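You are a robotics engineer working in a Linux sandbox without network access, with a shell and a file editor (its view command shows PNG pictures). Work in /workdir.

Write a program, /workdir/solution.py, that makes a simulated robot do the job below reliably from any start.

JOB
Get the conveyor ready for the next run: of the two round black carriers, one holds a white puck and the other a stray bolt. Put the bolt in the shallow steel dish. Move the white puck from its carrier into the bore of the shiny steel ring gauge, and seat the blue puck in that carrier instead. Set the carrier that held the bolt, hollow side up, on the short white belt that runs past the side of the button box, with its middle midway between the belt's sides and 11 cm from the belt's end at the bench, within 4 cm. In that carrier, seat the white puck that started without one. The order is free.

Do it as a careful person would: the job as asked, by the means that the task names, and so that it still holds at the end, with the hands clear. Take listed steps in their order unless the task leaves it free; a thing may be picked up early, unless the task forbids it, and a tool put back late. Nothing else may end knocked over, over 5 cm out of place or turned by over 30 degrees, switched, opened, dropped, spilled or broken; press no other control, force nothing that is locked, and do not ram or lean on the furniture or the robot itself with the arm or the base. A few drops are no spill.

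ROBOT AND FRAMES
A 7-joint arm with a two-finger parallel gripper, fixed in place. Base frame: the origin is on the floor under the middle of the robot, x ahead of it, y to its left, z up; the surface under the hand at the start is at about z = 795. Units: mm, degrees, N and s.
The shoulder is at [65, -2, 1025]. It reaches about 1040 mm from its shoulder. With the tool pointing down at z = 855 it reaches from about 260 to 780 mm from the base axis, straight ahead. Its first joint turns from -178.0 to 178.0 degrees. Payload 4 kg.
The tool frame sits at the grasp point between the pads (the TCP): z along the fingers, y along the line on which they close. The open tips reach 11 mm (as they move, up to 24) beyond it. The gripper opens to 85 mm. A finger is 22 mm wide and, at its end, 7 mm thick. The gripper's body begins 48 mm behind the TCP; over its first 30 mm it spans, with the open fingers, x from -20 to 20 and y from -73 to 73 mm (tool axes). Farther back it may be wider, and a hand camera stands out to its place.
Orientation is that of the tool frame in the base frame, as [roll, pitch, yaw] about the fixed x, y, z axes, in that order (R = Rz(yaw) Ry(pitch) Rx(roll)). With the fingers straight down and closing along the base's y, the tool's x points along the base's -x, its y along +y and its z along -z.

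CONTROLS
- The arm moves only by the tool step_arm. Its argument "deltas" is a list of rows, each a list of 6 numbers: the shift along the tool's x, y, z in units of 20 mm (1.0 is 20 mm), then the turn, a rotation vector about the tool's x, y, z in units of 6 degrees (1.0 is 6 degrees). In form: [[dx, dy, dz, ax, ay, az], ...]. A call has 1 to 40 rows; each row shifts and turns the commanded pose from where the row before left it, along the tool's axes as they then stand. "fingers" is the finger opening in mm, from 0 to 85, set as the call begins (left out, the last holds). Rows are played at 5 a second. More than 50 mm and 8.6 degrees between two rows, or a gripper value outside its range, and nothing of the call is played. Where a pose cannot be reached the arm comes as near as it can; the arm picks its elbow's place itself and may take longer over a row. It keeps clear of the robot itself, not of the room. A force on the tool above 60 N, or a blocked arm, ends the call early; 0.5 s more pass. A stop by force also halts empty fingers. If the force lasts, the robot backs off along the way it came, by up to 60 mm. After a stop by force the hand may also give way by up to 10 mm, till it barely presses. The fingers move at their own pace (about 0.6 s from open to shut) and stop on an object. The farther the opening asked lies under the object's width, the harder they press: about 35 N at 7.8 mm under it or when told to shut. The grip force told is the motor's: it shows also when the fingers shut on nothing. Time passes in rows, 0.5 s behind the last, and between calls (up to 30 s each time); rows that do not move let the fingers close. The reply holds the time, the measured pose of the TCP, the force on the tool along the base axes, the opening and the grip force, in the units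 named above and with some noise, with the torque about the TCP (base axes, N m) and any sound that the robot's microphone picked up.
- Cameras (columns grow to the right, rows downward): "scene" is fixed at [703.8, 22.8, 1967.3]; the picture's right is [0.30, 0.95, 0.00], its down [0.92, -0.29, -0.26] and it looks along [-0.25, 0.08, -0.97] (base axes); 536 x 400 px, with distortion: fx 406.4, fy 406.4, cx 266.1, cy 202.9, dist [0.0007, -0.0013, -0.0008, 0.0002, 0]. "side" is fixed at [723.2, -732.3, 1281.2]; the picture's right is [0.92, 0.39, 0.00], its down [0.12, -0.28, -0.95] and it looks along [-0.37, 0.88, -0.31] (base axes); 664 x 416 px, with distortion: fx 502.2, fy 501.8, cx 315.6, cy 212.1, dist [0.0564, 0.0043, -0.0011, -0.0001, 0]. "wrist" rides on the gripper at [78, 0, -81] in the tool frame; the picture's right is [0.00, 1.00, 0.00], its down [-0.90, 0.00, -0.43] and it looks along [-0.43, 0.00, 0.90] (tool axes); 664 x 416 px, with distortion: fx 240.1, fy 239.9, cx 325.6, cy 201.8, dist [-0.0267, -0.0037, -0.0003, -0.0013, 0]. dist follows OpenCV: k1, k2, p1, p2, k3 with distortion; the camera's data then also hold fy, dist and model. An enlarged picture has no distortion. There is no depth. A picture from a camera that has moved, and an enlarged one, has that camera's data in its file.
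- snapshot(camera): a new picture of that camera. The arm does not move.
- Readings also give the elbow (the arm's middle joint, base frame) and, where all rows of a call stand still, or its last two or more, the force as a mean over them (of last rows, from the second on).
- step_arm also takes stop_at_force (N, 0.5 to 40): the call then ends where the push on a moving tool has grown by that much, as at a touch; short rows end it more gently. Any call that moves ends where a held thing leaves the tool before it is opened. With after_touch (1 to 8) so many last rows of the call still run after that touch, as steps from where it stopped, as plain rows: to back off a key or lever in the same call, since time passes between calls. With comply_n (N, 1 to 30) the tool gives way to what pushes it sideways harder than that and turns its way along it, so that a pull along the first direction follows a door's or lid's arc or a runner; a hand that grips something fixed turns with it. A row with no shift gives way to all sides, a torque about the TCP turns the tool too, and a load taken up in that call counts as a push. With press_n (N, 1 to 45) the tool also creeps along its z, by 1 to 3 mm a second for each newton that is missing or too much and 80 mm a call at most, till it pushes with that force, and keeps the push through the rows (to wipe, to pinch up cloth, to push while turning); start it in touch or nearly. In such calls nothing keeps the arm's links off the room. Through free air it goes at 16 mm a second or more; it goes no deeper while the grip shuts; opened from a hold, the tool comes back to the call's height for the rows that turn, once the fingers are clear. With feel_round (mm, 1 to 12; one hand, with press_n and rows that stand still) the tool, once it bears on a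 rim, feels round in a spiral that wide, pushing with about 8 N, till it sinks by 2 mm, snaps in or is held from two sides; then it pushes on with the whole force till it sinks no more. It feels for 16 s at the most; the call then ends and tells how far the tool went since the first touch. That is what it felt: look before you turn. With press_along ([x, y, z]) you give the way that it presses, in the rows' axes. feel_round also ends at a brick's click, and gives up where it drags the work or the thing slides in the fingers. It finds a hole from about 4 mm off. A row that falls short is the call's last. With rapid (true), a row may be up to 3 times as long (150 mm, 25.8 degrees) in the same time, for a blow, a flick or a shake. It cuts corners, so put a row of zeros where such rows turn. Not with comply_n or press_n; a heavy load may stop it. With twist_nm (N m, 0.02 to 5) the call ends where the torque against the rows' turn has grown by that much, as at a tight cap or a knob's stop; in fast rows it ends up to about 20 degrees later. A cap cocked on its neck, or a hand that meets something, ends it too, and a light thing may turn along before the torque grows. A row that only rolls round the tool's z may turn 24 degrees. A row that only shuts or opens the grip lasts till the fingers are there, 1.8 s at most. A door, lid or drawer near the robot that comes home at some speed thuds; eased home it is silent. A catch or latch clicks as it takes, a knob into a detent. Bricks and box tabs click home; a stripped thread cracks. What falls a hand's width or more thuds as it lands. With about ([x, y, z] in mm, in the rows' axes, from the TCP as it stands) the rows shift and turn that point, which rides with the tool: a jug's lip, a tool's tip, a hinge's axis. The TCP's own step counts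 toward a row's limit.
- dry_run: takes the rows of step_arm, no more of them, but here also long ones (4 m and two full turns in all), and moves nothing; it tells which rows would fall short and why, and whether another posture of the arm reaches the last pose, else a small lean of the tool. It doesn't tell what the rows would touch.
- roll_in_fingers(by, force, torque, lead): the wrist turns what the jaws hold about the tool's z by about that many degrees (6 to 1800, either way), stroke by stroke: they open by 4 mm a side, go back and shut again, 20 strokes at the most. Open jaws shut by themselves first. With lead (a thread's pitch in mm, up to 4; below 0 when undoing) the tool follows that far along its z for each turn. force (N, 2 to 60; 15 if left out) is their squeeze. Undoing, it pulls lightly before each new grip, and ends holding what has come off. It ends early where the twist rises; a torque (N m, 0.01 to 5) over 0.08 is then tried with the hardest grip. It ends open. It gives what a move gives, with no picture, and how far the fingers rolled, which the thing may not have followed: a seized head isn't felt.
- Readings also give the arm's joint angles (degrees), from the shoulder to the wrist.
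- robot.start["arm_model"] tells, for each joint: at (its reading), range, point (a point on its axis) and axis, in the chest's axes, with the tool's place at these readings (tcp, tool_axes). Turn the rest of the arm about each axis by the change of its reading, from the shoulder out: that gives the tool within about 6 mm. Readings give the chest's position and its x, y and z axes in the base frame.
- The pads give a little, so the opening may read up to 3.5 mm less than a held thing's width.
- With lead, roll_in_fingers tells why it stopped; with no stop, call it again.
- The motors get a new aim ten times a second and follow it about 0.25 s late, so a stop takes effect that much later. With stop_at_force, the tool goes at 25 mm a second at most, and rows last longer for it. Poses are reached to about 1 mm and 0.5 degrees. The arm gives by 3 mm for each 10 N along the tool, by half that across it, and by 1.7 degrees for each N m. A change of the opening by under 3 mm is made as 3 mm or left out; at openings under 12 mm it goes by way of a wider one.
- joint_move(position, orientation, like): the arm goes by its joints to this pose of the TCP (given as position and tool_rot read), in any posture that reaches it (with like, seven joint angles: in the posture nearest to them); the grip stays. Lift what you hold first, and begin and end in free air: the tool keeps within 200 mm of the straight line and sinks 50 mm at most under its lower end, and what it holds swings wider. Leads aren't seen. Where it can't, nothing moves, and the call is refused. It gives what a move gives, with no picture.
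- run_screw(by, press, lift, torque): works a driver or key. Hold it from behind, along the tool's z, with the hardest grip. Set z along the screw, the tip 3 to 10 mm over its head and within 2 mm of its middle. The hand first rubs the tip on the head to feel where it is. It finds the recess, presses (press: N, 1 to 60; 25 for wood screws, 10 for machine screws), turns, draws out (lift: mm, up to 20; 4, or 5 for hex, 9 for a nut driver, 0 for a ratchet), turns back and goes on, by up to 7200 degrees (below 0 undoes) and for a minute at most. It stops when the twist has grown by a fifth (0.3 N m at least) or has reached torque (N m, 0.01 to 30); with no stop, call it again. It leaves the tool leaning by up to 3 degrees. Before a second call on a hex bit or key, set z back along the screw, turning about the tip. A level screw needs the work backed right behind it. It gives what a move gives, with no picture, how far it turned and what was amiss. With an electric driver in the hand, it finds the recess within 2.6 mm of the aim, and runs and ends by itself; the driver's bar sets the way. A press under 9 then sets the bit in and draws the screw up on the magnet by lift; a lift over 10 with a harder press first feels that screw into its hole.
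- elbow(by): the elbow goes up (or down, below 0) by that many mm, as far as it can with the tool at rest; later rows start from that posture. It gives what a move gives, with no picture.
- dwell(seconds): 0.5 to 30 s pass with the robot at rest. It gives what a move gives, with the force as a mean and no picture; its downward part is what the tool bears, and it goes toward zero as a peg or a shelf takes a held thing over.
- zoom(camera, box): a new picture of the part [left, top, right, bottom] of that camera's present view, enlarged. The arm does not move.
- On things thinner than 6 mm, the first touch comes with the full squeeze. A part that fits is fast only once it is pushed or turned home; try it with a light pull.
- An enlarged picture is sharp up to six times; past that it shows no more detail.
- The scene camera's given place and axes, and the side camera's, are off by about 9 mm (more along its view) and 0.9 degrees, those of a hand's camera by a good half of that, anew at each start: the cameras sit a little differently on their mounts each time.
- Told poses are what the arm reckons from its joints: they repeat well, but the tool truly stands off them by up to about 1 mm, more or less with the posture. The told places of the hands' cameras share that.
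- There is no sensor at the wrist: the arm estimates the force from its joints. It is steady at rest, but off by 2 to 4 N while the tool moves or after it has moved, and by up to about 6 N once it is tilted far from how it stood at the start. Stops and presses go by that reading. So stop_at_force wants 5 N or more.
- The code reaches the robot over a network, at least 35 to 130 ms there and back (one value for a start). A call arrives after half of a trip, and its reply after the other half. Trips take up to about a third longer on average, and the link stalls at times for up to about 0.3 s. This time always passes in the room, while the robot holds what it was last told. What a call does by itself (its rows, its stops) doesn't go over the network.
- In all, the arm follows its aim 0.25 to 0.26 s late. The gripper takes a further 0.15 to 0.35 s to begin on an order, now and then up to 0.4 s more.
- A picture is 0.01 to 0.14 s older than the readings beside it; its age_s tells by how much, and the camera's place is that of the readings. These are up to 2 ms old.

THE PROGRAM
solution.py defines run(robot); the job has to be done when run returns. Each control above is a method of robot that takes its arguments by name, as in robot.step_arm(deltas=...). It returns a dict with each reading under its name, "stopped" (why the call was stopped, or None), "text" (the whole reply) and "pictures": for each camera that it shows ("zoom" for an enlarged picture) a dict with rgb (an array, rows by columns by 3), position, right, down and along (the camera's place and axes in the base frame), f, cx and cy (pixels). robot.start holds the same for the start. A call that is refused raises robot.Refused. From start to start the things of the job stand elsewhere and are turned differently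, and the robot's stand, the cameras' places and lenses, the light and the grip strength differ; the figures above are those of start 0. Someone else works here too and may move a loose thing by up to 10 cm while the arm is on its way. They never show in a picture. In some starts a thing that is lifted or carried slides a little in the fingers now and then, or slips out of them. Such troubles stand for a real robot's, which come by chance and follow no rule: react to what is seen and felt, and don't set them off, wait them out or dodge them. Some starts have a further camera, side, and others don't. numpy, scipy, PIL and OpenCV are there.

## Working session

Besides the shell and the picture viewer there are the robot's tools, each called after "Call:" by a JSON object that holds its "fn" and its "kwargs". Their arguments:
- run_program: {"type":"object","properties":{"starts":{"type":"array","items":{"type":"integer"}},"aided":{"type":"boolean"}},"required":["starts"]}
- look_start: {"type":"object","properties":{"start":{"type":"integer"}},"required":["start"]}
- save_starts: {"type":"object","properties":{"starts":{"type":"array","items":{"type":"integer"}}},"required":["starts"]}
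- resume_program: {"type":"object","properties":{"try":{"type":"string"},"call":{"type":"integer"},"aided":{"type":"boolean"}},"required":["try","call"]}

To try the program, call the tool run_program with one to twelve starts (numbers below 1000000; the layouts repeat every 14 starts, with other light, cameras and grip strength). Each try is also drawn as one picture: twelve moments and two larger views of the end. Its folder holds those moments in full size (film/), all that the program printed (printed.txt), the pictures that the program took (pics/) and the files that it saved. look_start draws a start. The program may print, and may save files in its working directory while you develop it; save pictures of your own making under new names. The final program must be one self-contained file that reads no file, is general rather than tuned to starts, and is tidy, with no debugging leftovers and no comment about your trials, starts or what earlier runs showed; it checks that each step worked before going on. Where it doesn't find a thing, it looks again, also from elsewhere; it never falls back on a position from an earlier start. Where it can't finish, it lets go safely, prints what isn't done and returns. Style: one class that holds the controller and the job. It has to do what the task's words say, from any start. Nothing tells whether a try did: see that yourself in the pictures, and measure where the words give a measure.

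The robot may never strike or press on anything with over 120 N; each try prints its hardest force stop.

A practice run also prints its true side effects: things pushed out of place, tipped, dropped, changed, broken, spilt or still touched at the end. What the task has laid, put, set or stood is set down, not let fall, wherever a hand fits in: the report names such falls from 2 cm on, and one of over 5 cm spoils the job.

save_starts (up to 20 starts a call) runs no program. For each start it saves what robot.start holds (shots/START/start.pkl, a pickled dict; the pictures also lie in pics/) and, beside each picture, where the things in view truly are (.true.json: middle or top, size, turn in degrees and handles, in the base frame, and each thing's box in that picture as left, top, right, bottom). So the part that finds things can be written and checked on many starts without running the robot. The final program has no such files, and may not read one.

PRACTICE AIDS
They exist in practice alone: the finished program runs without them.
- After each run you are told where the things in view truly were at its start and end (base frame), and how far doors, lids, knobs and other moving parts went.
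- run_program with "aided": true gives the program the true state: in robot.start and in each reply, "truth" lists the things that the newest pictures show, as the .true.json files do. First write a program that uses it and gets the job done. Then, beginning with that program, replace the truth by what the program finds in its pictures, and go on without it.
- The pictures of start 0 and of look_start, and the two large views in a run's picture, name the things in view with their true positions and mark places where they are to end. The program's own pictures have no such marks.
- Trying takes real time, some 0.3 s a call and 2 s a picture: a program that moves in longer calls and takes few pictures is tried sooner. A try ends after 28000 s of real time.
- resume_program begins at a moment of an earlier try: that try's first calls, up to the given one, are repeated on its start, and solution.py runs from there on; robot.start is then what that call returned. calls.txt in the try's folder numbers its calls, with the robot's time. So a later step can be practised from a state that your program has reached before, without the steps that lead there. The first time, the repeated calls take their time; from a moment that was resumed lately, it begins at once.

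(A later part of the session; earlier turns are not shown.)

```bash
cd /workdir; cat src/00_head.py src/10_arm.py src/20_move.py
```

```text
"""Get the conveyor ready: clear the bolt, gauge the old puck and load both carriers.

A pose is [x, y, z, heading, tilt, lean] in mm and degrees. The heading is the compass
direction of the hand's camera side, tilt swings the fingertips toward that side and lean
swings them along the line on which they close. Things are dicts with a shape and the
middle of their foot ("at").
"""
import cv2
import numpy as np
from scipy import ndimage
from scipy.optimize import least_squares
from scipy.spatial.transform import Rotation

UP = np.array([0.0, 0.0, 1.0])

# Outer radius, height and edge rounding of the parts.
SHAPES = {
    "puck": (38.0, 19.0, 2.0),
    "carrier": (50.0, 13.0, 0.5),
    "ring": (59.6, 14.0, 0.5),
    "dish": (74.3, 32.0, 0.5),
    "bolt": (30.0, 17.0, 0.0),
}
POCKET_FLOOR = 8.0      # a carrier's floor above its foot
WALL_RADIUS = 44.0      # where a carrier's wall is pinched, from its middle
DISH_FLOOR = 4.0
BENCH_HEIGHT = 795.0
BELT_RISE = 150.0       # the belts above the bench
BELT_WIDTH = 200.0
GOAL_FROM_END = 110.0

CAMERA_IN_TOOL = np.array([78.0, 0.0, -81.0])
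OPEN = 85.0
PAD_HALF_WIDTH = 11.0


class ConveyorJob:
    """Controls the arm and does the job with it."""

    def __init__(self, robot):
        self.robot = robot
        self.reading = robot.start
        self.pose = self.measured_pose()
        self.opening = OPEN
        model = robot.start["arm_model"]
        points = np.array(model["point"], float)
        self.shoulder = np.array([*points[0, :2], points[1, 2]]) + robot.start["chest position"]
        joints = [points[1], points[3], points[5], np.array(model["tcp"], float)]
        self.links = np.linalg.norm(np.diff(joints, axis=0), axis=1)
        self.bench = BENCH_HEIGHT
        self.mount_error = np.zeros(6)
        self.things = {}
        self.belt = None
        self.held = None

    # ------------------------------------------------------------------ arm model

    @staticmethod
    def axes(pose):
        """The tool's axes as the columns of a matrix."""
        angles = [180 + pose[5], -pose[4], pose[3]]
        return Rotation.from_euler("xyz", angles, degrees=True).as_matrix()

    @staticmethod
    def direction(heading):
        return np.array([np.cos(np.radians(heading)), np.sin(np.radians(heading)), 0.0])

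    @staticmethod
    def shifted(pose, shift):
        return pose + np.r_[shift, 0.0, 0.0, 0.0]

    @staticmethod
    def tip_reach(opening):
        """How far the fingertips stand beyond the TCP at this opening."""
        return float(np.interp(opening, [20, 40, 60, 76, 85], [24.1, 22.5, 18.9, 14.3, 11.0]))

    def pose_with(self, in_tool, at, heading, tilt=0.0, lean=0.0):
        """The pose that puts a point of the tool at a given place."""
        pose = np.array([0.0, 0.0, 0.0, heading, tilt, lean])
        pose[:3] = at - self.axes(pose) @ in_tool
        return pose

    def measured_pose(self):
        roll, pitch, yaw = self.reading["tool_rot"]
        return np.array([*self.reading["position"], yaw, -pitch, roll % 360 - 180], float)

    def bearing(self, point):
        """The heading from the shoulder to a point."""
        x, y = (point[:3] - self.shoulder)[:2]
        return np.degrees(np.arctan2(y, x))

    def wrist_offset(self, pose):
        return pose[:3] - self.links[2] * self.axes(pose)[:, 2] - self.shoulder

    def overreach(self, pose):
        """By how many mm the wrist lies beyond a nearly straight arm."""
        return np.linalg.norm(self.wrist_offset(pose)) - (self.links[0] + self.links[1] - 8)

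    def posture(self, pose):
        """The elbow-up joint angles for a pose."""
        upper, fore, _ = self.links
        wrist = self.wrist_offset(pose)
        span = np.clip(np.linalg.norm(wrist), upper - fore + 1, upper + fore - 0.1)
        pan = np.arctan2(wrist[1], wrist[0])
        lift = (np.arctan2(np.hypot(*wrist[:2]), wrist[2])
                - np.arccos((upper ** 2 + span ** 2 - fore ** 2) / (2 * upper * span)))
        bend = np.arccos((span ** 2 - upper ** 2 - fore ** 2) / (2 * upper * fore))
        forearm = Rotation.from_euler("ZY", [pan, lift + bend]).as_matrix()
        hand = forearm.T @ self.axes(pose) * [-1, -1, 1]
        twist = np.arctan2(hand[1, 2], hand[0, 2])
        flex = np.arccos(np.clip(hand[2, 2], -1, 1))
        roll = np.arctan2(hand[2, 1], -hand[2, 0])
        return np.degrees([pan, lift, 0.0, bend, -twist, flex, -roll])

    def tool_place(self, joints):
        """Position and axes of the tool at these joint angles."""
        turn = np.radians(joints)
        upper = Rotation.from_euler("ZY", turn[:2])
        fore = upper * Rotation.from_euler("ZY", [-turn[2], turn[3]])
        hand = fore * Rotation.from_euler("ZYZ", [-turn[4], turn[5], np.pi - turn[6]])
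        reach = sum(length * link.apply(UP) for length, link in zip(self.links, (upper, fore, hand)))
        return self.shoulder + reach, hand.as_matrix()

    def strain(self, pose):
        """0 for a comfortable pose, growing (about a unit a degree) toward the joints' ends."""
        _, _, _, bend, twist, flex, roll = self.posture(pose)
        excess = [self.overreach(pose), bend - 136, abs(twist) - 80, 22 - flex, flex - 108,
                  abs(roll) - 155]
        return float(np.maximum(excess, 0).sum())

    # ------------------------------------------------------------------ clearance

    def hand_spheres(self, opening):
        """Spheres [x, y, z, radius] in the tool frame that cover the hand and its load."""
        tip, half = self.tip_reach(opening), opening / 2
        spheres = [[0, 0, -72, 30], [0, 0, -110, 42], [0, 0, -170, 48], [0, 0, -240, 48],
                   [0, 0, -310, 55], [87, 0, -96, 22], [-42, 0, -97, 24]]
        for side in (-1, 1):
            spheres += [[65, side * 28, -145, 22], [0, side * (45 + half / 3), -80, 15]]
            for x in (-8, 8):
                spheres += [[x, side * (half + 4), tip - 4, 4], [x, side * (half + 6), tip - 20, 6],
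                            [x, side * (half + 18), tip - 48, 11]]
        if self.held:
            radius = SHAPES[self.held["shape"]][0]
            rim = self.held["at"] + radius * self.spokes(self.held["up"], 8)
            spheres += [[*point, 2] for point in rim]
        return np.array(spheres, float)

    def clearance(self, position, axes, spheres, ignore=(), bench=False):
        """The least distance from the hand to the things, the conveyor and, if asked, the bench."""
        points = position + spheres[:, :3] @ axes.T
        gaps = [points[:, 2] - self.bench if bench else np.full(len(points), 500.0)]

        def add(*outside):
            outside = np.array(outside)
            gaps.append(np.linalg.norm(np.maximum(outside, 0), axis=0) + np.minimum(outside.max(0), 0))

        for name, thing in self.things.items():
            if name not in ignore:
                radius, height, _ = SHAPES[thing["shape"]]
                add(np.linalg.norm((points - thing["at"])[:, :2], axis=1) - radius,
                    points[:, 2] - thing["at"][2] - height)
        if self.belt and "conveyor" not in ignore:
            along, across, above = self.belt_coordinates(points).T
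            add(-8 - along, -150 - across, above)                     # both belts
            add(-50 - along, 350 - across, above - 5)                 # the long belt's motor
            add(-45 - along, across + 220, above + 40)                # the button box
            add(160 - along, np.abs(across - 125) - 25, above - 45)   # the guide rail
        return float((np.min(gaps, axis=0) - spheres[:, 3]).min())

    def belt_coordinates(self, points):
        """Along the short belt from its end, to the left of its middle, and above it."""
        heading = self.belt["heading"]
        frame = np.column_stack([self.direction(heading), self.direction(heading + 90), UP])
        return (points - self.belt["end"]) @ frame

    def pose_cost(self, poses, opening, ignore=()):
        """0 where all these poses are comfortable and roomy."""
        spheres = self.hand_spheres(opening)
        room = min(self.clearance(pose[:3], self.axes(pose), spheres, ignore) for pose in poses)
        return max(map(self.strain, poses)) + max(0, 20 - room) * 0.4 + max(0, 5 - room) * 6

    def best_heading(self, poses_for, opening, ignore=(), headings=None):
        """The heading whose poses cost least; of equal ones, the one that turns the wrist least."""
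        def cost(heading):
            poses = poses_for(heading)
            roll = self.posture(poses[0])[6]
            return (self.pose_cost(poses, opening, ignore) + 0.01 * abs(roll)
                    + 0.005 * abs(roll - self.reading["joint angles"][6]))
        return min(range(-180, 180, 10) if headings is None else headings, key=cost)

    # ------------------------------------------------------------------ motion

    def note(self, reading):
        """Take in a reply; raise if what the hand held is gone."""
        self.reading = reading
        if self.held and reading["gripper_width"] < self.held["width"] - 5:
            self.pose = self.measured_pose()
            self.lose_load()

    def move(self, goal, speed=120.0, touch=None):
        """Move in a straight line. With touch (N), stop on contact and tell whether there was one."""
        start = self.pose
        change = goal - start
        change[3] = (change[3] + 180) % 360 - 180
        length = np.linalg.norm(change[:3])
        count = int(np.clip(np.ceil(max(5 * length / speed, np.abs(change[3:]).sum() / 5)), 1, 40))
        fractions = np.linspace(0, 1, count + 1)
        if not touch:
            fractions = (fractions + (1 - np.cos(np.pi * fractions)) / 2) / 2
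        path = start + np.outer(fractions, change)
        rows = []
        for a, b in zip(path, path[1:]):
            turn = Rotation.from_matrix(self.axes(a).T @ self.axes(b)).as_rotvec(degrees=True)
            rows.append(np.r_[self.axes(a).T @ (b - a)[:3] / 20, turn / 6].tolist())
        options = {"stop_at_force": touch} if touch else {}
        self.reading = self.robot.step_arm(deltas=rows, **options)
        stopped, measured = self.reading["stopped"], self.measured_pose()
        touched = bool(touch and stopped and "as much as was asked" in stopped)
        self.pose = path[-1]
        if touched:
            self.pose = start + change * ((measured - start)[:3] @ change[:3]) / length ** 2
        astray = (stopped and not touched) or np.linalg.norm((measured - self.pose)[:3]) > 5
        if astray:
            self.pose = measured
        self.note(self.reading)
        if astray:
            raise RuntimeError(f"the arm did not get there ({stopped or 'out of reach'})")
        return touched

    def swing(self, goal):
        """Go by the joints to a pose in free air, ending with the elbow up."""
        x, y, z, heading, tilt, lean = map(float, goal)
        orientation = [lean % 360 - 180, -tilt, (heading + 180) % 360 - 180]
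        self.reading = self.robot.joint_move(position=[x, y, z], orientation=orientation,
                                             like=self.posture(goal).tolist())
        measured = self.measured_pose()
        astray = self.reading["stopped"] or np.linalg.norm((measured - goal)[:3]) > 5
        self.pose = measured if astray else goal
        self.note(self.reading)
        if astray:
            raise RuntimeError(f"the arm did not get there ({self.reading['stopped']})")

    def raised(self, pose, height):
        """The pose lifted to at least this height, drawn in as far as the reach demands."""
        pose = self.shifted(pose, UP * max(0.0, height - pose[2]))
        while self.overreach(pose) > 0 and np.linalg.norm((pose[:3] - self.shoulder)[:2]) > 300:
            pose = self.shifted(pose, -5 * self.direction(self.bearing(pose)))
        return pose

    def travel(self, goal):
        """Go to a pose over everything on the way, no higher than it takes."""
        spheres = self.hand_spheres(self.reading["gripper_width"])
        rises = [(leave, arrive) for leave in (0, 90, 140, 200, 250, 300)
                 for arrive in (0, 90, 140, 200, 250, 300)]
        for leave, arrive in sorted(rises, key=sum):
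            first = self.raised(self.pose, self.bench + leave) if leave else self.pose
            last = self.raised(goal, self.bench + arrive)
            if all(self.clearance(*self.tool_place(joints), spheres, bench=True) > 25
                   for joints in np.linspace(self.posture(first), self.posture(last), 16)):
                break
        if np.abs(first - self.pose).max() > 0.1:
            self.move(first)
        self.swing(last)
        if np.abs(goal - last).max() > 0.1:
            self.move(goal)

    def set_fingers(self, opening):
        self.opening = opening
        self.note(self.robot.step_arm(deltas=[[0.0] * 6], fingers=float(opening)))
```

```bash
cd /workdir; cat src/30_cam.py src/40_fit.py src/50_find.py
```

```text
    # ------------------------------------------------------------------ camera

    @staticmethod
    def spokes(up, count):
        """Unit vectors evenly spread round an axis."""
        first = np.cross(up, [0.0, 1.0, 0.0] if abs(up[1]) < 0.9 else UP)
        first /= np.linalg.norm(first)
        angles = np.arange(count) * 2 * np.pi / count
        return np.outer(np.cos(angles), first) + np.outer(np.sin(angles), np.cross(up, first))

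    def camera(self, picture, mount_error=None):
        """A wrist picture's true viewpoint and axes (columns: right, down, along)."""
        error = self.mount_error if mount_error is None else mount_error
        told = np.column_stack([picture["right"], picture["down"], picture["along"]])
        turn = Rotation.from_rotvec(error[3:], degrees=True).as_matrix()
        return picture["position"] + told @ error[:3], told @ turn

    def project(self, picture, points):
        """Pixel columns and rows of points; far outside the picture for those out of view."""
        origin, axes = self.camera(picture)
        local = (points - origin) @ axes
        depth = np.maximum(local[..., 2], 1e-3)
        x, y = np.clip(local[..., 0] / depth, -2, 2), np.clip(local[..., 1] / depth, -2, 2)
        k1, k2, p1, p2, k3 = picture.get("dist", np.zeros(5))
        r2 = x * x + y * y
        gain = 1 + r2 * (k1 + r2 * (k2 + r2 * k3))
        x, y = (x * gain + 2 * p1 * x * y + p2 * (r2 + 2 * x * x),
                y * gain + 2 * p2 * x * y + p1 * (r2 + 2 * y * y))
        return picture["cx"] + picture["f"] * x, picture["cy"] + picture.get("fy", picture["f"]) * y

    def sample(self, picture, points):
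        """The picture's colours at a grid of points; NaN out of view."""
        columns, rows = self.project(picture, points)
        return cv2.remap(picture["rgb"].astype(np.float32), columns.astype(np.float32),
                         rows.astype(np.float32), cv2.INTER_LINEAR, borderValue=[np.nan] * 3)

    def snapshot(self):
        return self.robot.snapshot(camera="wrist")["pictures"]["wrist"]

    def close_up(self, middle, radius):
        """An enlarged wrist picture of a level disc."""
        first, start = self.robot.start["pictures"]["wrist"], self.robot.start
        start_axes = Rotation.from_euler("xyz", start["tool_rot"], degrees=True).as_matrix()
        pose = self.measured_pose()
        in_tool = (middle + radius * self.spokes(UP, 24) - pose[:3]) @ self.axes(pose)
        columns, rows = self.project(first, start["position"] + in_tool @ start_axes.T)
        height, width = first["rgb"].shape[:2]
        left, right = np.clip([columns.min(), columns.max()], [0, 60], [width - 60, width])
        top, bottom = np.clip([rows.min(), rows.max()], [0, 60], [height - 60, height])
        box = [int(left), int(top), int(right), int(bottom)]
        return self.robot.zoom(camera="wrist", box=box)["pictures"]["zoom"]

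    def look_pose(self, eye, heading, tilt):
        return self.pose_with(CAMERA_IN_TOOL, eye, heading, tilt)

    # ------------------------------------------------------------------ measuring round things

    def outline(self, picture, thing, offsets, count):
        """Points [direction, offset] about where a round thing's outline should be seen."""
        radius, height, rounding = SHAPES[thing["shape"]]
        up = thing.get("up", UP)
        spokes = self.spokes(up, count)
        view = thing["at"] + height * up + radius * spokes - self.camera(picture)[0]
        slope = np.sum(view * spokes, axis=1) / np.abs(view @ up)
        on_top = (slope > 0) | (thing["shape"] in ("dish", "ring"))
        level = np.where(on_top, height - rounding, rounding)
        reach = radius - rounding + rounding * np.hypot(1, slope)
        points = (thing["at"] + level[:, None, None] * up
                  + (reach[:, None] + offsets)[..., None] * spokes[:, None])
        return points, on_top

    def trace(self, picture, thing, search, growth):
        """Find a round thing's outline within `search` mm of its place and `growth` mm of its size.

        Returns the rays to it in the camera's frame, and for each whether it meets the top edge.
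        """
        radius = SHAPES[thing["shape"]][0]
        count, pitch = 120, max(0.1, search / 30)
        steps = int((search + growth + 1) / pitch)
        offsets = np.arange(-steps, steps + 1) * pitch
        points, on_top = self.outline(picture, thing, offsets, 3 * count)
        polar = ndimage.uniform_filter1d(np.sqrt(self.sample(picture, points)), 3, axis=0, mode="wrap")
        points, on_top = points[::3], on_top[::3]
        slope = ndimage.gaussian_filter1d(polar[::3], 2.0, axis=1, order=1, mode="nearest")
        edge = np.nan_to_num(np.linalg.norm(slope, axis=2))
        noise = np.median(edge[edge > 0]) + 1e-3 if edge.any() else 1.0
        vote = ndimage.maximum_filter1d(edge / (edge + 6 * noise), 3, axis=1)

        angles, rows = np.arange(count) * 2 * np.pi / count, np.arange(count)
        shifts = np.arange(-search, search + 0.01, 2 * pitch)
        x, y = (grid.reshape(-1, 1) for grid in np.meshgrid(shifts, shifts))
        along, across = x * np.cos(angles) + y * np.sin(angles), y * np.cos(angles) - x * np.sin(angles)
        curves = np.concatenate([along + np.sqrt(size ** 2 - across ** 2) - radius
                                 for size in radius + np.arange(-growth, growth + 0.01, 2 * pitch)])
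        curves = np.clip(np.rint(curves / pitch).astype(int) + steps, 6, 2 * steps - 6)
        best = curves[np.argmax(vote[rows, curves].sum(1))]

        window = edge[rows[:, None], best[:, None] + np.arange(-5, 6)]
        peak = best + np.argmax(window, axis=1) - 5
        before, at, after = (edge[rows, peak + k] for k in (-1, 0, 1))
        found = (at > 3.5 * noise) & (at > before) & (at > after) & (before > 0) & (after > 0)
        fraction = 0.5 * (before - after) / np.minimum(before + after - 2 * at, -1e-9)
        hits = points[rows, peak] + fraction[:, None] * (points[rows, peak + 1] - points[rows, peak])
        origin, axes = self.camera(picture)
        return ((hits - origin) @ axes)[found], on_top[found]

    def misfit(self, picture, traced, thing, mount_error=None):
        """How far, in mm, traced rays pass outside a round thing."""
        radius, height, rounding = SHAPES[thing["shape"]]
        up = thing.get("up", UP)
        origin, axes = self.camera(picture, mount_error)
        rays = traced[0] @ axes.T
        middles = thing["at"] + np.outer(np.where(traced[1], height - rounding, rounding), up)
        rays = rays / np.abs(rays @ up)[:, None]
        radial = origin - middles + rays * ((origin - middles) @ up)[:, None]
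        distance = np.linalg.norm(radial, axis=1)
        slope = np.sum(rays * radial, axis=1) / distance
        return distance - (radius - rounding + rounding * np.hypot(1, slope))

    def fit_outline(self, picture, thing, search, height_play=0.5, tilt_play=0.01):
        """A round thing's place refined from a picture, with the share of its outline that agrees.

        The plays are how uncertain its height (mm) and its tilt (degrees) are beforehand.
        """
        fitted = dict(thing, support=0.0)
        up = thing.get("up", UP)
        hinges = self.spokes(up, 4)[:2]
        radius = SHAPES[thing["shape"]][0]
        distance = np.linalg.norm(self.camera(picture)[0] - thing["at"])
        growth = min(4.0, 0.4 + 2 * height_play * radius / distance)

        def placed(change):
            turn = Rotation.from_rotvec(change[3:] @ hinges, degrees=True)
            return dict(thing, at=thing["at"] + change[:3], up=turn.apply(up))

        def residuals(change):
            priors = [change[:3] @ up / height_play, *change[3:] / tilt_play]
            return np.r_[self.misfit(picture, traced, placed(change)) / 0.5, priors]

        change = np.zeros(5)
        for reach, grow in ((search, growth), (1.5, min(growth, 1.0)), (0.6, 0.4)):
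            traced = self.trace(picture, fitted, reach, grow)
            if len(traced[0]) < 20:
                return dict(thing, support=0.0)
            change = least_squares(residuals, change, loss="soft_l1", f_scale=0.5).x
            fitted = placed(change)
        fitted["support"] = np.sum(np.abs(self.misfit(picture, traced, fitted)) < 0.4) / 120
        return fitted

    def solve_mount(self, views, thing):
        """The camera's error on its mount from (picture, traced outline) views of one thing."""
        def residuals(unknown):
            placed = dict(thing, at=unknown[6:])
            misses = [self.misfit(picture, traced, placed, unknown[:6]) / np.sqrt(len(traced[0])) / 0.15
                      for picture, traced in views]
            return np.concatenate([*misses, unknown[:3] / 6, unknown[3:6] / 0.6,
                                   [(unknown[8] - self.bench) / 0.7]])
        unknown = least_squares(residuals, np.r_[self.mount_error, thing["at"]]).x
        placed = dict(thing, at=unknown[6:])
        worst = max(np.sqrt(np.mean(self.misfit(picture, traced, placed, unknown[:6]) ** 2))
                    for picture, traced in views)
        return unknown[:6], placed, worst

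    # ------------------------------------------------------------------ finding things

    def top_view(self, picture, middle, half, pitch, heading=0.0):
        """A level square round `middle` as if seen from straight above: its points and colours."""
        steps = np.arange(-half, half + 0.01, pitch)
        points = (middle + steps[:, None, None] * self.direction(heading)
                  + steps[None, :, None] * self.direction(heading + 90))
        return points, self.sample(picture, points)

    @staticmethod
    def brightness(colours):
        return np.log(colours.mean(axis=-1) + 12)

    @staticmethod
    def blueness(colours):
        return np.log((colours[..., 2] + 12) / (colours[..., 0] + 12))

    @staticmethod
    def circle_score(field, radius, pitch, sign):
        """For each pixel, how well a circle round it runs along an edge of the field (up to 1).

        The sign is 1 for a field that rises outward, -1 for one that falls and 0 for either.
        """
        slopes = [np.nan_to_num(ndimage.gaussian_filter(field, 0.9, order=order)) / pitch
                  for order in ((1, 0), (0, 1))]
        size, angle = np.hypot(*slopes), np.arctan2(slopes[1], slopes[0])
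        weight = size / (size + 0.006)
        steps = np.arange(-int(radius / pitch) - 3, int(radius / pitch) + 4) * pitch
        x, y = np.meshgrid(steps, steps, indexing="ij")
        band = np.exp(-0.5 * ((np.hypot(x, y) - radius) / 1.3) ** 2)
        turns = 1 if sign else 2
        parts = [cv2.filter2D((weight * wave(turns * angle)).astype(np.float32), -1,
                              (band * wave(turns * np.arctan2(y, x)) / band.sum()).astype(np.float32),
                              borderType=cv2.BORDER_CONSTANT) for wave in (np.cos, np.sin)]
        return (sign or 1) * sum(parts)

    def likeness(self, picture, look, middle, half):
        """A map of how much each spot round `middle` looks like the foot of such a thing."""
        pitch = 2.0

        def edge(height, radius, sign, channel=self.brightness):
            colours = self.top_view(picture, middle + height * UP, half, pitch)[1]
            return self.circle_score(channel(colours), radius, pitch, sign)

        if look == "carrier":
            return edge(13, 50, 1)
        if look == "white":
            return edge(18, 37.5, -1)
        if look == "blue":
            return edge(12, 39, -1, self.blueness)
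        if look == "ring":
            return np.minimum(edge(14, 59.5, 0), edge(14, 38.5, 0)) + 0.05
        return np.minimum(edge(32, 75, 0) + 0.2, edge(DISH_FLOOR, 52, -1))

    def band_colours(self, picture, middle, radii):
        """The median colour on each of these level circles."""
        circles = middle + np.multiply.outer(np.array(radii, float), self.spokes(UP, 48))
        colours = self.sample(picture, circles)
        colours[np.isnan(colours).all(axis=(1, 2))] = 0
        return np.nanmedian(colours, axis=1)

    def colours_agree(self, picture, look, at):
        """Whether the colours in and round a spot are those of such a thing."""
        colours = self.band_colours(picture, at + 15 * UP, [12, 28, 45, 54, 66])
        core, inner, rim, _, outside = self.brightness(colours)
        blue = self.blueness(colours)
        if look == "carrier":
            return rim < outside - 0.35
        if look == "blue":
            return min(blue[:2]) > blue[4] + 0.3
        if look == "white":
            return min(core, inner) > outside - 0.05 and blue[1] < blue[4] + 0.2
        return rim > outside - 0.35 or look == "dish"

    def spot(self, picture, look, middle, half):
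        """Likely places of such a thing's foot, level with `middle`, as (score, place), best first."""
        scores = self.likeness(picture, look, middle, half + 80)
        peaks = np.argwhere((scores == ndimage.maximum_filter(scores, 25)) & (scores > 0.62))
        found = [(float(scores[row, column]), middle + [2.0 * row - half - 80, 2.0 * column - half - 80, 0])
                 for row, column in peaks]
        return sorted(((score, at) for score, at in found
                       if np.abs(at - middle).max() <= half and self.colours_agree(picture, look, at)),
                      key=lambda hit: -hit[0])

    def spot_belt(self, picture, middle):
        """The short belt near `middle` as (score, belt): a plain strip with two sides and an end."""
        pitch, length = 2.0, 70
        side = int(BELT_WIDTH / 2 / pitch)

        def mean_over(field, rows, columns):
            """For each pixel, the field's mean over a rectangle placed relative to it."""
            mean = ndimage.uniform_filter(field, (rows[1] - rows[0] + 1, columns[1] - columns[0] + 1),
                                          mode="constant")
            return np.roll(mean, (-(sum(rows) // 2), -(sum(columns) // 2)), (0, 1))

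        best = (-1.0, None)
        for heading in np.arange(-15.0, 15.1, 1.5):
            points, colours = self.top_view(picture, middle, 480, pitch, heading)
            field = self.brightness(colours)
            ahead, left = (ndimage.gaussian_filter(field, 1.0, order=order) / pitch
                           for order in ((1, 0), (0, 1)))
            rough = np.nan_to_num(np.minimum(np.hypot(ahead, left) / 0.02, 1), nan=1.0)
            ahead, left = (np.nan_to_num(slope / (np.abs(slope) + 0.02)) for slope in (ahead, left))
            borders = [mean_over(ahead, (0, 0), (10 - side, side - 10)),
                       mean_over(ndimage.maximum_filter1d(left, 3), (10, length), (-side, -side)),
                       mean_over(ndimage.maximum_filter1d(-left, 3), (10, length), (side, side))]
            scores = (np.min(borders, axis=0) + np.mean(borders, axis=0)) / 2
            scores -= mean_over(rough, (5, length), (6 - side, side - 6))
            spot = np.unravel_index(np.argmax(scores), scores.shape)
            if scores[spot] > best[0]:
                best = (float(scores[spot]), {"end": points[spot], "heading": heading})
        return best

    def belt_end(self, picture, belt):
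        """Where the plain belt first gives way to something darker, coming from its middle."""
        points, colours = self.top_view(picture, belt["end"], 60, 1.0, belt["heading"])
        profile = np.median(self.brightness(colours), axis=1)
        rise = np.nan_to_num(ndimage.gaussian_filter1d(profile, 1.5, order=1))
        edges = np.flatnonzero((rise > 0.012) & (rise == ndimage.maximum_filter1d(rise, 7)))
        edges = edges[(edges > 45) & (edges < 95)]
        return points[edges[-1], 60] if len(edges) else belt["end"]

    def spot_bolt(self, picture, middle, half):
        """The most bolt-like bar near `middle` (a foot level) as (score, place, heading)."""
        points, colours = self.top_view(picture, middle + 8 * UP, half + 45, 1.0)
        field = self.brightness(colours)
        seen = np.isfinite(field)
        grey = np.clip((np.nan_to_num(field) - 2.4) * 78, 0, 255).astype(np.uint8)
        contrast = np.abs(grey.astype(float) - cv2.medianBlur(grey, 31)) / 78
        thin = np.where(seen, np.clip((contrast - 0.08) / 0.3, 0, 1), 0.5).astype(np.float32)
        x, y = np.mgrid[-45:46, -45:46]
        best = (-1.0, middle, 0.0)
        for heading in range(0, 180, 3):
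            ahead = self.direction(heading)
            along, across = np.abs(x * ahead[0] + y * ahead[1]), np.abs(y * ahead[0] - x * ahead[1])
            bar = (along <= 28) & (across <= 5)
            beside = (along <= 20) & (across >= 9) & (across <= 16)
            beyond = (along >= 32) & (along <= 38) & (across <= 5)
            kernel = bar / bar.sum() - 0.7 * beside / beside.sum() - 0.5 * beyond / beyond.sum()
            scores = cv2.filter2D(thin, -1, kernel.astype(np.float32))[45:-45, 45:-45]
            row, column = np.unravel_index(np.argmax(scores), scores.shape)
            if scores[row, column] > best[0]:
                best = (float(scores[row, column]), points[row + 45, column + 45] - 8 * UP, heading)
        return best
```

```bash
cd /workdir; cat src/60_look.py src/70_hand.py src/80_job.py src/dev_tail.py src/final_tail.py build.sh
```

```text
    # ------------------------------------------------------------------ keeping track of things

    def bench_views(self):
        """Viewpoints over the bench as (eye, tilt): first its middle, then farther out."""
        places = [(400, 200), (400, 450), (400, -50), (520, 200), (400, -300), (400, 650), (520, -100),
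                  (520, 450)]
        return [(np.array([x, y, self.bench + 470]), 14) for x, y in places]

    def conveyor_views(self):
        places = [(590, 200), (590, 380), (590, 0), (680, 250), (500, 200)]
        return [(np.array([x, y, self.bench + BELT_RISE + 335]), 30) for x, y in places]

    def view_from(self, eye, tilt):
        self.travel(self.look_pose(eye, 0.0, tilt))
        return self.snapshot()

    def survey_bench(self):
        """Find the loose things on the bench."""
        wanted = {"bolt carrier": ("carrier", "carrier"), "dish": ("dish", "dish"),
                  "ring gauge": ("ring", "ring"), "blue puck": ("puck", "blue"),
                  "loose white puck": ("puck", "white")}
        scores = {}
        for index, view in enumerate(self.bench_views()):
            picture = self.view_from(*view)
            for name, (shape, look) in wanted.items():
                for score, at in self.spot(picture, look, np.array([*view[0][:2], self.bench]), 400):
                    if score > scores.get(name, 0) and self.may_lie(name, at):
                        scores[name] = score
                        self.things[name] = {"shape": shape, "look": look, "at": at}
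            if index >= 2 and all(scores.get(name, 0) > 0.72 for name in wanted):
                return
        missing = [name for name in wanted if name not in scores]
        if missing:
            raise RuntimeError("cannot find the " + ", ".join(missing))

    def survey_conveyor(self):
        """Find the short belt, and the loaded carrier on the conveyor."""
        level = self.bench + BELT_RISE
        for eye, tilt in self.conveyor_views():
            picture = self.view_from(eye, tilt)
            middle = np.array([eye[0] + 120, eye[1], level])
            if not self.belt:
                score, belt = self.spot_belt(picture, middle)
                self.belt = belt if score > 0.5 else None
            pucks = [at for _, at in self.spot(picture, "white", middle + POCKET_FLOOR * UP, 300)
                     if self.belt and self.belt_coordinates(at)[0] > 0]
            if pucks:
                break
        else:
            raise RuntimeError("cannot find the short belt and the loaded carrier")
        self.things["carried white puck"] = {"shape": "puck", "look": "white", "at": pucks[0]}
        self.things["belt carrier"] = {"shape": "carrier", "look": "carrier",
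                                       "at": pucks[0] - POCKET_FLOOR * UP}
        picture = self.view_from(self.belt["end"] + [-15, 0, 280], 24)
        score, belt = self.spot_belt(picture, self.belt["end"])
        if score > 0.4 and np.linalg.norm(belt["end"] - self.belt["end"]) < 40:
            self.belt = belt
        self.belt["end"] = self.belt_end(picture, self.belt)

    def calibrate(self):
        """Measure how the wrist camera sits, from one carrier seen in several hand poses."""
        name = "bolt carrier"
        plan = [(-90, 30, 330, 0), (-90, 30, 200, 35), (-90, 30, 200, -35), (-90, 30, 170, 0),
                (0, 0, 200, 0), (90, 0, 200, 0), (90, 40, 180, 0)]
        views = []
        for turn, tilt, height, aside in plan:
            carrier = self.things[name]
            heading = self.bearing(carrier["at"]) + turn
            eye = (carrier["at"] + (height + 13) * UP + aside * self.direction(heading + 90)
                   + max(0, 25 - tilt) * self.direction(heading))
            pose = self.look_pose(eye, heading, tilt)
            if self.pose_cost([pose], OPEN) > 8:
                continue
            self.travel(pose)
            picture = self.close_up(carrier["at"] + 13 * UP, 75)
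            seen = self.fit_outline(picture, carrier, 18, height_play=10)
            if seen["support"] < 0.8:
                self.search(name)
                raise RuntimeError("the carrier is not where it was")
            rays, on_top = self.trace(picture, seen, 0.6, 0.4)
            close = np.abs(self.misfit(picture, (rays, on_top), seen)) < 0.4
            views.append((picture, (rays[close], on_top[close])))
            error, carrier, worst = self.solve_mount(views, carrier)
            if worst > 0.7:
                raise RuntimeError("the views of the carrier disagree")
            self.mount_error, self.things[name] = error, carrier
        if len(views) < 4:
            raise RuntimeError("too few views to calibrate the camera")

    def may_lie(self, name, at):
        """Whether a sighting is in the working area and is not just some other known thing."""
        if at[0] < 150 or np.linalg.norm(at[:2]) > 1000:
            return False
        look = self.things[name]["look"] if name in self.things else None
        return not any(other != name and thing["look"] == look and not thing.get("lost")
                       and np.linalg.norm((thing["at"] - at)[:2]) < 45
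                       for other, thing in self.things.items())

    def on_conveyor(self, at):
        if not self.belt:
            return False
        along, across, _ = self.belt_coordinates(at)
        return along > 0 and across > -BELT_WIDTH / 2

    def sighting(self, picture, name, half):
        """The named thing's foot as a picture shows it round its last place, or None."""
        thing, hits = self.things[name], []
        for raised in (False, True):
            middle = np.array([*thing["at"][:2], self.bench + raised * BELT_RISE])
            if thing["shape"] == "bolt":
                score, at, _ = self.spot_bolt(picture, middle, min(half, 200))
                spots = [(score, at)] if score > 0.4 else []
            else:
                spots = self.spot(picture, thing["look"], middle, half)
            hits += [(score, at) for score, at in spots
                     if self.on_conveyor(at) == raised and self.may_lie(name, at)]
        return max(hits, key=lambda hit: hit[0])[1] if hits else None

    def search(self, name):
        """Find a thing again: from above its last place, then from all over the cell."""
        thing = self.things[name]
        eye = np.array([*thing["at"][:2], self.bench + 360 + 80 * self.on_conveyor(thing["at"])])
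        tilt = 35 if self.on_conveyor(thing["at"]) else 20
        near = self.raised(self.look_pose(eye, self.best_heading(
            lambda heading: [self.look_pose(eye, heading, tilt)], OPEN), tilt), 0)
        views = self.bench_views() + self.conveyor_views()
        views.sort(key=lambda view: np.linalg.norm((view[0] - eye)[:2]))
        for index, pose in enumerate([near] + [self.look_pose(at, 0.0, tilt) for at, tilt in views]):
            self.travel(pose)
            at = self.sighting(self.snapshot(), name, 500 if index else 160)
            if at is not None:
                thing.update(at=at, up=UP, lost=False)
                return
        raise RuntimeError(f"cannot find the {name}")

    def measure(self, name, search=10.0, height_play=3.0, tilt_play=0.01, support=0.55):
        """Refine a round thing's place from where the hand is; tell whether it was seen there."""
        thing = self.things[name]
        radius, height, _ = SHAPES[thing["shape"]]
        picture = self.close_up(thing["at"] + height * UP, radius + search + 6)
        seen = self.fit_outline(picture, dict(thing, up=UP), search, height_play, tilt_play)
        if seen["support"] < support or not self.colours_agree(picture, thing["look"], seen["at"]):
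            return False
        thing.update(seen)
        return True

    def inspect(self, name, poses_for, opening=OPEN, ignore=(), **options):
        """Go to the first of poses_for(thing's foot, heading) and measure the thing; return the heading."""
        for _ in range(3):
            if self.things[name].get("lost"):
                self.search(name)
            at = self.things[name]["at"]
            heading = self.best_heading(lambda heading: poses_for(at, heading), opening, (name, *ignore))
            self.travel(self.raised(poses_for(at, heading)[0], 0))
            if self.measure(name, **options):
                return heading
            self.things[name]["lost"] = True
        raise RuntimeError(f"cannot make out the {name}")

    # ------------------------------------------------------------------ picking up and setting down

    def grip(self, name, narrowest, widest):
        """Shut the fingers on a thing and take it over as the hand's load."""
        self.set_fingers(0)
        width = self.reading["gripper_width"]
        if not narrowest <= width <= widest:
            self.things[name]["lost"] = True
            raise RuntimeError(f"the fingers did not close on the {name}")
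        thing, pose = self.things.pop(name), self.measured_pose()
        axes = self.axes(pose)
        self.held = dict(thing, name=name, width=width, at=(thing["at"] - pose[:3]) @ axes,
                         up=thing.get("up", UP) @ axes)
        self.move(self.shifted(self.pose, 30 * UP), speed=60)

    def load_place(self):
        """The held thing in the base frame."""
        pose = self.measured_pose()
        axes = self.axes(pose)
        return dict(self.held, at=pose[:3] + axes @ self.held["at"], up=axes @ self.held["up"])

    def lose_load(self):
        name = self.held["name"]
        self.things[name] = dict(self.load_place(), up=UP, lost=True)
        self.things[name]["at"][2] = self.bench + BELT_RISE * self.on_conveyor(self.things[name]["at"])
        self.held = None
        raise RuntimeError(f"the {name} slipped out of the fingers")

    def release(self, opening):
        """Open the fingers and rise clear of what they held."""
        self.things[self.held["name"]] = dict(self.load_place(), up=UP)
        self.held = None
        self.set_fingers(opening)
        self.move(self.raised(self.pose, self.pose[2] + 30), speed=60)

    def level_pose(self, at, heading):
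        """The pose that holds the load level with its foot at a place."""
        x, y, z = self.held["up"]
        return self.pose_with(self.held["at"], at, heading, np.degrees(np.arcsin(x)),
                              np.degrees(np.arctan2(-y, -z)))

    def measure_load(self, picture=None, search=10.0):
        """See how the load sits in the fingers now; tell whether it could be made out."""
        load = self.load_place()
        radius, height, _ = SHAPES[load["shape"]]
        picture = picture or self.close_up(load["at"] + height * load["up"], radius + search + 4)
        seen = self.fit_outline(picture, load, search, height_play=4, tilt_play=8)
        if seen["support"] < 0.45:
            return False
        pose = self.measured_pose()
        axes = self.axes(pose)
        self.held.update(at=(seen["at"] - pose[:3]) @ axes, up=seen["up"] @ axes)
        return True

    def puck_grasp(self, at, heading, tilt):
        """The pads' lowest corners sit just high enough on the puck to clear a carrier's rim."""
        corner = np.array([-PAD_HALF_WIDTH, 0.0, self.tip_reach(75)])
        return self.pose_with(corner, at + 7.0 * UP - 3 * self.direction(heading), heading, tilt)

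    def tilt_to_reach(self, *places):
        """The hand's tilt at which it can bring a puck over all of these places."""
        for tilt in range(30, 56):
            if all(self.overreach(self.puck_grasp(at + 70 * UP, self.bearing(at), tilt)) < -8
                   for at in places):
                break
        return float(tilt)

    def pick_puck(self, name, destination):
        self.set_fingers(OPEN)
        tilt = self.tilt_to_reach(self.things[name]["at"], destination)
        under = [other for other, thing in self.things.items()
                 if np.linalg.norm((thing["at"] - self.things[name]["at"])[:2]) < 20]
        if self.on_conveyor(self.things[name]["at"]):
            under.append("conveyor")

        def poses_for(at, heading):
            return [self.look_pose(at + 185 * UP, heading, tilt), self.puck_grasp(at, heading, tilt)]

        heading = self.inspect(name, poses_for, ignore=under)
        at = self.things[name]["at"]
        grasp = self.puck_grasp(at, heading, tilt)
        self.move(self.shifted(grasp, 20 * UP))
        blocked = self.move(grasp, speed=20, touch=8)
        if blocked or not self.measure(name, search=6, height_play=1):
            self.things[name]["lost"] = True
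            raise RuntimeError(f"the {name} is not between the fingers")
        if np.linalg.norm(self.things[name]["at"] - at) > 3.5:
            raise RuntimeError(f"the {name} has shifted")
        self.grip(name, 70, 80)
        self.measure_load()

    def seat_puck(self, target, floor):
        """Lower the held puck into a carrier or the ring, whose floor lies this far above its foot."""
        rim = SHAPES[self.things[target]["shape"]][1]

        def poses_for(at, heading):
            hover = self.level_pose(at + (rim + 5) * UP, heading)
            return [self.shifted(hover, 70 * UP - 105 * self.direction(heading)), hover]

        ignore = ["conveyor"] if self.on_conveyor(self.things[target]["at"]) else []
        heading = self.inspect(target, poses_for, self.held["width"], ignore, height_play=0.7)
        self.move(self.level_pose(self.things[target]["at"] + (rim + 25) * UP, heading))
        self.measure_load()
        self.move(self.level_pose(self.things[target]["at"] + (rim + 5) * UP, heading), speed=40)
        for _ in range(4):
            thing = self.things[target]
            picture = self.close_up(thing["at"] + rim * UP, SHAPES[thing["shape"]][0] + 8)
            seen = self.fit_outline(picture, thing, 3.0, height_play=0.2)
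            if seen["support"] < 0.25 or not self.measure_load(picture, search=5):
                raise RuntimeError(f"cannot line the puck up with the {target}")
            thing.update(seen)
            error = self.level_pose(thing["at"] + (rim + 5) * UP, heading) - self.measured_pose()
            error[3] = 0
            if np.linalg.norm(error[:2]) < 0.35 and np.abs(error[4:]).max() < 1.0:
                break
            self.move(self.pose + error)
        drop = self.load_place()["at"][2] - self.things[target]["at"][2] - floor
        self.move(self.shifted(self.pose, -(drop + 4) * UP), speed=8, touch=8)
        depth = self.things[target]["at"][2] + rim - self.load_place()["at"][2]
        if depth < 3:
            raise RuntimeError(f"the puck stays on the rim of the {target}")
        self.release(OPEN)

    def seated(self, name, target, floor):
        """Look at a puck from above; return how far it stands above the target's floor, if in it."""
        tilt = self.tilt_to_reach(self.things[name]["at"])
        self.inspect(name, lambda at, heading: [self.look_pose(at + 200 * UP, heading, tilt)],
                     tilt_play=5)
        if not self.measure(target, search=4, height_play=0.5):
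            return None
        offset = self.things[name]["at"] - self.things[target]["at"] - floor * UP
        return offset[2] if np.linalg.norm(offset[:2]) < 2.5 else None

    def pick_bolt(self):
        self.set_fingers(OPEN)
        bolt = self.things["bolt"]
        if bolt.get("lost"):
            self.search("bolt")
        under = [name for name, thing in self.things.items()
                 if np.linalg.norm((thing["at"] - bolt["at"])[:2]) < 45]

        def poses_for(heading):
            eye = bolt["at"] + 190 * UP + 45 * self.direction(heading)
            return [self.look_pose(eye, heading, 0), self.pose_with(24 * UP, bolt["at"], heading)]

        def look():
            score, at, heading = self.spot_bolt(self.close_up(bolt["at"], 65), bolt["at"], 25)
            if score < 0.35:
                bolt["lost"] = True
                raise RuntimeError("the bolt is not where it was")
            bolt["at"] = at
            return heading

        self.travel(poses_for(self.best_heading(poses_for, OPEN, under))[0])
        lie = look()
        heading = self.best_heading(poses_for, 32, under, headings=(lie, lie - 180))
        self.travel(poses_for(heading)[0])
        heading += (look() - heading + 90) % 180 - 90
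        self.set_fingers(32)
        grasp = self.pose_with(self.tip_reach(32) * UP, bolt["at"], heading)
        self.move(self.shifted(grasp, 25 * UP))
        self.move(self.shifted(grasp, 4 * UP), speed=25, touch=8) or self.move(
            self.shifted(grasp, -8 * UP), speed=8, touch=8)
        self.move(self.shifted(self.pose, 2.0 * UP))
        self.grip("bolt", 5, 21)

    def pick_carrier(self, name):
        """Pinch a carrier's wall, with one finger in its hollow."""
        self.set_fingers(OPEN)

        def grasp_at(at, heading, side):
            return self.pose_with(np.array([0, side * WALL_RADIUS, self.tip_reach(22)]),
                                  at + POCKET_FLOOR * UP, heading)

        def side_for(at, heading):
            return min((1, -1), key=lambda side: self.pose_cost([grasp_at(at, heading, side)], 24, [name]))

        def poses_for(at, heading):
            return [self.look_pose(at + 200 * UP + 25 * self.direction(heading), heading, 0),
                    grasp_at(at, heading, side_for(at, heading))]

        heading = self.inspect(name, poses_for, 24, height_play=1)
        at = self.things[name]["at"]
        grasp = grasp_at(at, heading, side_for(at, heading))
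        self.set_fingers(24)
        self.move(self.shifted(grasp, 14 * UP))
        self.move(self.shifted(grasp, -4 * UP), speed=8, touch=8)
        if abs(self.measured_pose()[2] - grasp[2]) > 2.5:
            self.things[name]["lost"] = True
            raise RuntimeError(f"the finger did not land in the {name}'s hollow")
        self.move(self.shifted(self.pose, 0.4 * UP))
        self.grip(name, 6, 17)
        self.measure_load()

    def set_down(self, pose, opening):
        """Bring the load over a pose, lower it till it rests, and let go."""
        self.travel(self.raised(pose, pose[2] + 30))
        self.move(self.shifted(pose, 10 * UP), speed=25, touch=8) or self.move(
            self.shifted(pose, -10 * UP), speed=8, touch=7)
        self.release(opening)

    # ------------------------------------------------------------------ the job

    def survey(self):
        self.survey_bench()
        self.survey_conveyor()

    def bolt_to_dish(self):
        if not self.held:
            if "bolt" not in self.things:
                self.things["bolt"] = {"shape": "bolt", "look": "bolt",
                                       "at": self.things["bolt carrier"]["at"] + POCKET_FLOOR * UP}
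            self.pick_bolt()

        def poses_for(at, heading):
            rest = self.level_pose(at + DISH_FLOOR * UP, heading)
            return [self.look_pose(at + 260 * UP - 20 * self.direction(heading), heading, 0), rest]

        heading = self.inspect("dish", poses_for, 12, height_play=1, support=0.4)
        self.set_down(self.level_pose(self.things["dish"]["at"] + DISH_FLOOR * UP, heading), 32)

    def carrier_to_belt(self):
        name = "bolt carrier"
        if not self.held:
            self.pick_carrier(name)
        goal = self.belt["end"] + GOAL_FROM_END * self.direction(self.belt["heading"])
        side = np.sign(self.held["at"][1])
        pose = self.level_pose(goal, self.bearing(goal) + 90 * side)
        while self.overreach(self.shifted(pose, 8 * UP)) > 0:
            near_edge = self.held["at"] - [0, side * 50, 0]
            pose = self.pose_with(near_edge, goal - 50 * self.direction(self.bearing(goal)),
                                  pose[3], pose[4], pose[5] + side * 0.5)
        self.set_down(pose, 24)

    def puck_into(self, name, target, floor):
        if not self.held:
            self.pick_puck(name, self.things[target]["at"])
        self.seat_puck(target, floor)
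        print("height over floor", self.seated(name, target, floor))

    def attempt(self, step, *arguments):
        """Run a step, starting it afresh after each mishap."""
        for _ in range(5):
            try:
                return step(*arguments)
            except (RuntimeError, self.robot.Refused) as trouble:
                print(f"{step.__name__}: {trouble}")
                self.back_off()
        raise RuntimeError(step.__name__)

    def back_off(self):
        if not self.held and self.reading["grasp_force"] > 5 and self.reading["gripper_width"] > 3:
            self.set_fingers(min(OPEN, self.reading["gripper_width"] + 14))
        self.move(self.raised(self.pose, self.pose[2] + 35), speed=60)

    def run(self):
        self.attempt(self.survey)
        self.attempt(self.calibrate)
        self.attempt(self.bolt_to_dish)
        self.attempt(self.carrier_to_belt)
        self.attempt(self.puck_into, "loose white puck", "bolt carrier", POCKET_FLOOR)
        self.attempt(self.puck_into, "carried white puck", "ring gauge", 0.0)
        self.attempt(self.puck_into, "blue puck", "belt carrier", POCKET_FLOOR)


import functools, time as _time, pickle as _pickle, traceback as _tb
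np.set_printoptions(precision=2, suppress=True, linewidth=200)
_LOG = open('dev.log', 'w'); _N = {'calls': 0, 'pics': 2, 'depth': 0}
def _log(*a):
    print('  ' * _N['depth'] + ' '.join(str(x) for x in a), file=_LOG, flush=True)
def _short(v):
        if 'rgb' in v: return 'pic'
        return '{' + ' '.join(f'{k}={_short(v[k])}' for k in ('shape', 'at', 'up', 'support', 'end', 'heading') if k in v) + '}'
    if isinstance(v, (tuple, list)): return '(' + ', '.join(_short(x) for x in v) + ')'
    if callable(v): return '.'
    if isinstance(v, float): return '%.2f' % v
    return str(v)
class _Robot:
    def __init__(s, robot): s._r = robot; s.start = robot.start; s.Refused = robot.Refused
    def __getattr__(s, n):
        def call(**k):
            r = getattr(s._r, n)(**k); _N['calls'] += 1
            if 'position' in r:
                _log(f"#{_N['calls']} {n}", {a: b for a, b in k.items() if a not in ('deltas', 'like', 'position', 'orientation')} or '', 't', r['clock'], r['position'], r['tool_rot'], 'F', r['ft_force'], 'w', r['gripper_width'], r['grasp_force'],
                     (r['stopped'] or '')[:90], ' '.join(l for l in r['text'].split('\n') if l.startswith(('sound', 'heard', 'out of'))))
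            else: _log(f"#{_N['calls']} {n} -> pic {_N['calls'] + 1:03d}")
            if 'truth' in r and r.get('pictures'): _log('   truth', [(t['name'], t['centre'], t.get('tilt')) for t in r['truth'] if t['name'] in ('puck', 'puck carrier', 'bolt', 'ring gauge')])
            return r
        return call
def _wrap(name, inline=False):
    f = getattr(ConveyorJob, name)
    @functools.wraps(f)
    def g(self, *a, **k):
        if inline:
            r = f(self, *a, **k); _log(name, _short(a[1:] if name != 'solve_mount' else ''), '->', _short(r)); return r
        _log('>', name, _short(a), 'call', _N['calls']); _N['depth'] += 1
        try:
            r = f(self, *a, **k)
            if name in ('measure_load', 'grip'): _log('held', _short(self.held))
            if r is not None: _log('=', _short(r))
            return r
        except Exception as e:
            _log('!!', repr(e)); raise
        finally: _N['depth'] -= 1
    setattr(ConveyorJob, name, g)
for _n in ('fit_outline', 'spot_bolt', 'spot_belt', 'belt_end', 'solve_mount', 'sighting'): _wrap(_n, True)
for _n in ('survey calibrate bolt_to_dish carrier_to_belt puck_into pick_puck pick_bolt pick_carrier seat_puck seated set_down search inspect grip release '
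           'measure_load back_off press_home regrasp review bolt_in_dish carrier_on_belt puck_in let_go').split():
    if hasattr(ConveyorJob, _n): _wrap(_n)
def run(robot):
    job = ConveyorJob(_Robot(robot)); t = _time.process_time()
    try: job.run()
    finally:
        _log('things', {k: _short(v) for k, v in job.things.items()}, 'cpu', _time.process_time() - t)
        _pickle.dump(job.mount_error, open('mount.pkl', 'wb'))
def run(robot):
    ConveyorJob(robot).run()
cd /workdir/src; cat [0-9]*.py ${1:-dev}_tail.py > ../solution.py; cd ..; python3 -m py_compile solution.py && wc -l solution.py
```

```bash
cd /workdir; ls runs/007_start0 runs/007_start0/* | head -120; tail -8 runs/007_start0/calls.txt; cat runs/007_start0/printed.txt | tail -20
```

```text
runs/007_start0/calls.txt
runs/007_start0/dev.log
runs/007_start0/film.png
runs/007_start0/mount.pkl
runs/007_start0/printed.txt
runs/007_start0/solution.py

runs/007_start0:
calls.txt
dev.log
film
film.png
mount.pkl
pics
printed.txt
solution.py

runs/007_start0/film:
00_0s.png
01_16s.png
02_22s.png
03_42s.png
04_60s.png
05_72s.png
06_81s.png
07_98s.png
08_115s.png
09_130s.png
10_137s.png
11_148s.png

runs/007_start0/pics:
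000_scene.json
000_scene.png
000_side.json
000_side.png
000_wrist.json
000_wrist.png
003_wrist.json
003_wrist.png
005_wrist.json
005_wrist.png
008_wrist.json
008_wrist.png
010_wrist.json
010_wrist.png
013_wrist.json
013_wrist.png
016_zoom.json
016_zoom.png
018_zoom.json
018_zoom.png
020_zoom.json
020_zoom.png
022_zoom.json
022_zoom.png
025_zoom.json
025_zoom.png
028_zoom.json
028_zoom.png
030_zoom.json
030_zoom.png
034_zoom.json
034_zoom.png
037_zoom.json
037_zoom.png
049_zoom.json
049_zoom.png
061_zoom.json
061_zoom.png
069_zoom.json
069_zoom.png
082_zoom.json
082_zoom.png
085_zoom.json
085_zoom.png
088_zoom.json
088_zoom.png
092_zoom.json
092_zoom.png
094_zoom.json
094_zoom.png
096_zoom.json
096_zoom.png
098_zoom.json
098_zoom.png
76 141.9 s step_arm
77 142.0 s zoom
78 143.3 s step_arm
79 143.4 s zoom
80 144.2 s step_arm
81 144.3 s zoom
82 147.0 s step_arm
83 148.2 s step_arm
  File "<frozen runpy>", line 88, in _run_code
  File "solution.py", line 1051, in run
    try: job.run()
         ~~~~~~~^^
  File "solution.py", line 999, in run
    self.attempt(self.puck_into, "loose white puck", "bolt carrier", POCKET_FLOOR)
    ~~~~~~~~~~~~^^^^^^^^^^^^^^^^^^^^^^^^^^^^^^^^^^^^^^^^^^^^^^^^^^^^^^^^^^^^^^^^^^
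  File "solution.py", line 986, in attempt
    self.back_off()
    ~~~~~~~~~~~~~^^
  File "solution.py", line 1037, in g
    r = f(self, *a, **k)
  File "solution.py", line 992, in back_off
    self.move(self.raised(self.pose, self.pose[2] + 35), speed=60)
    ~~~~~~~~~^^^^^^^^^^^^^^^^^^^^^^^^^^^^^^^^^^^^^^^^^^^^^^^^^^^^^
  File "solution.py", line 228, in move
    raise RuntimeError(f"the arm did not get there ({stopped or 'out of reach'})")
RuntimeError: the arm did not get there (out of reach)
```

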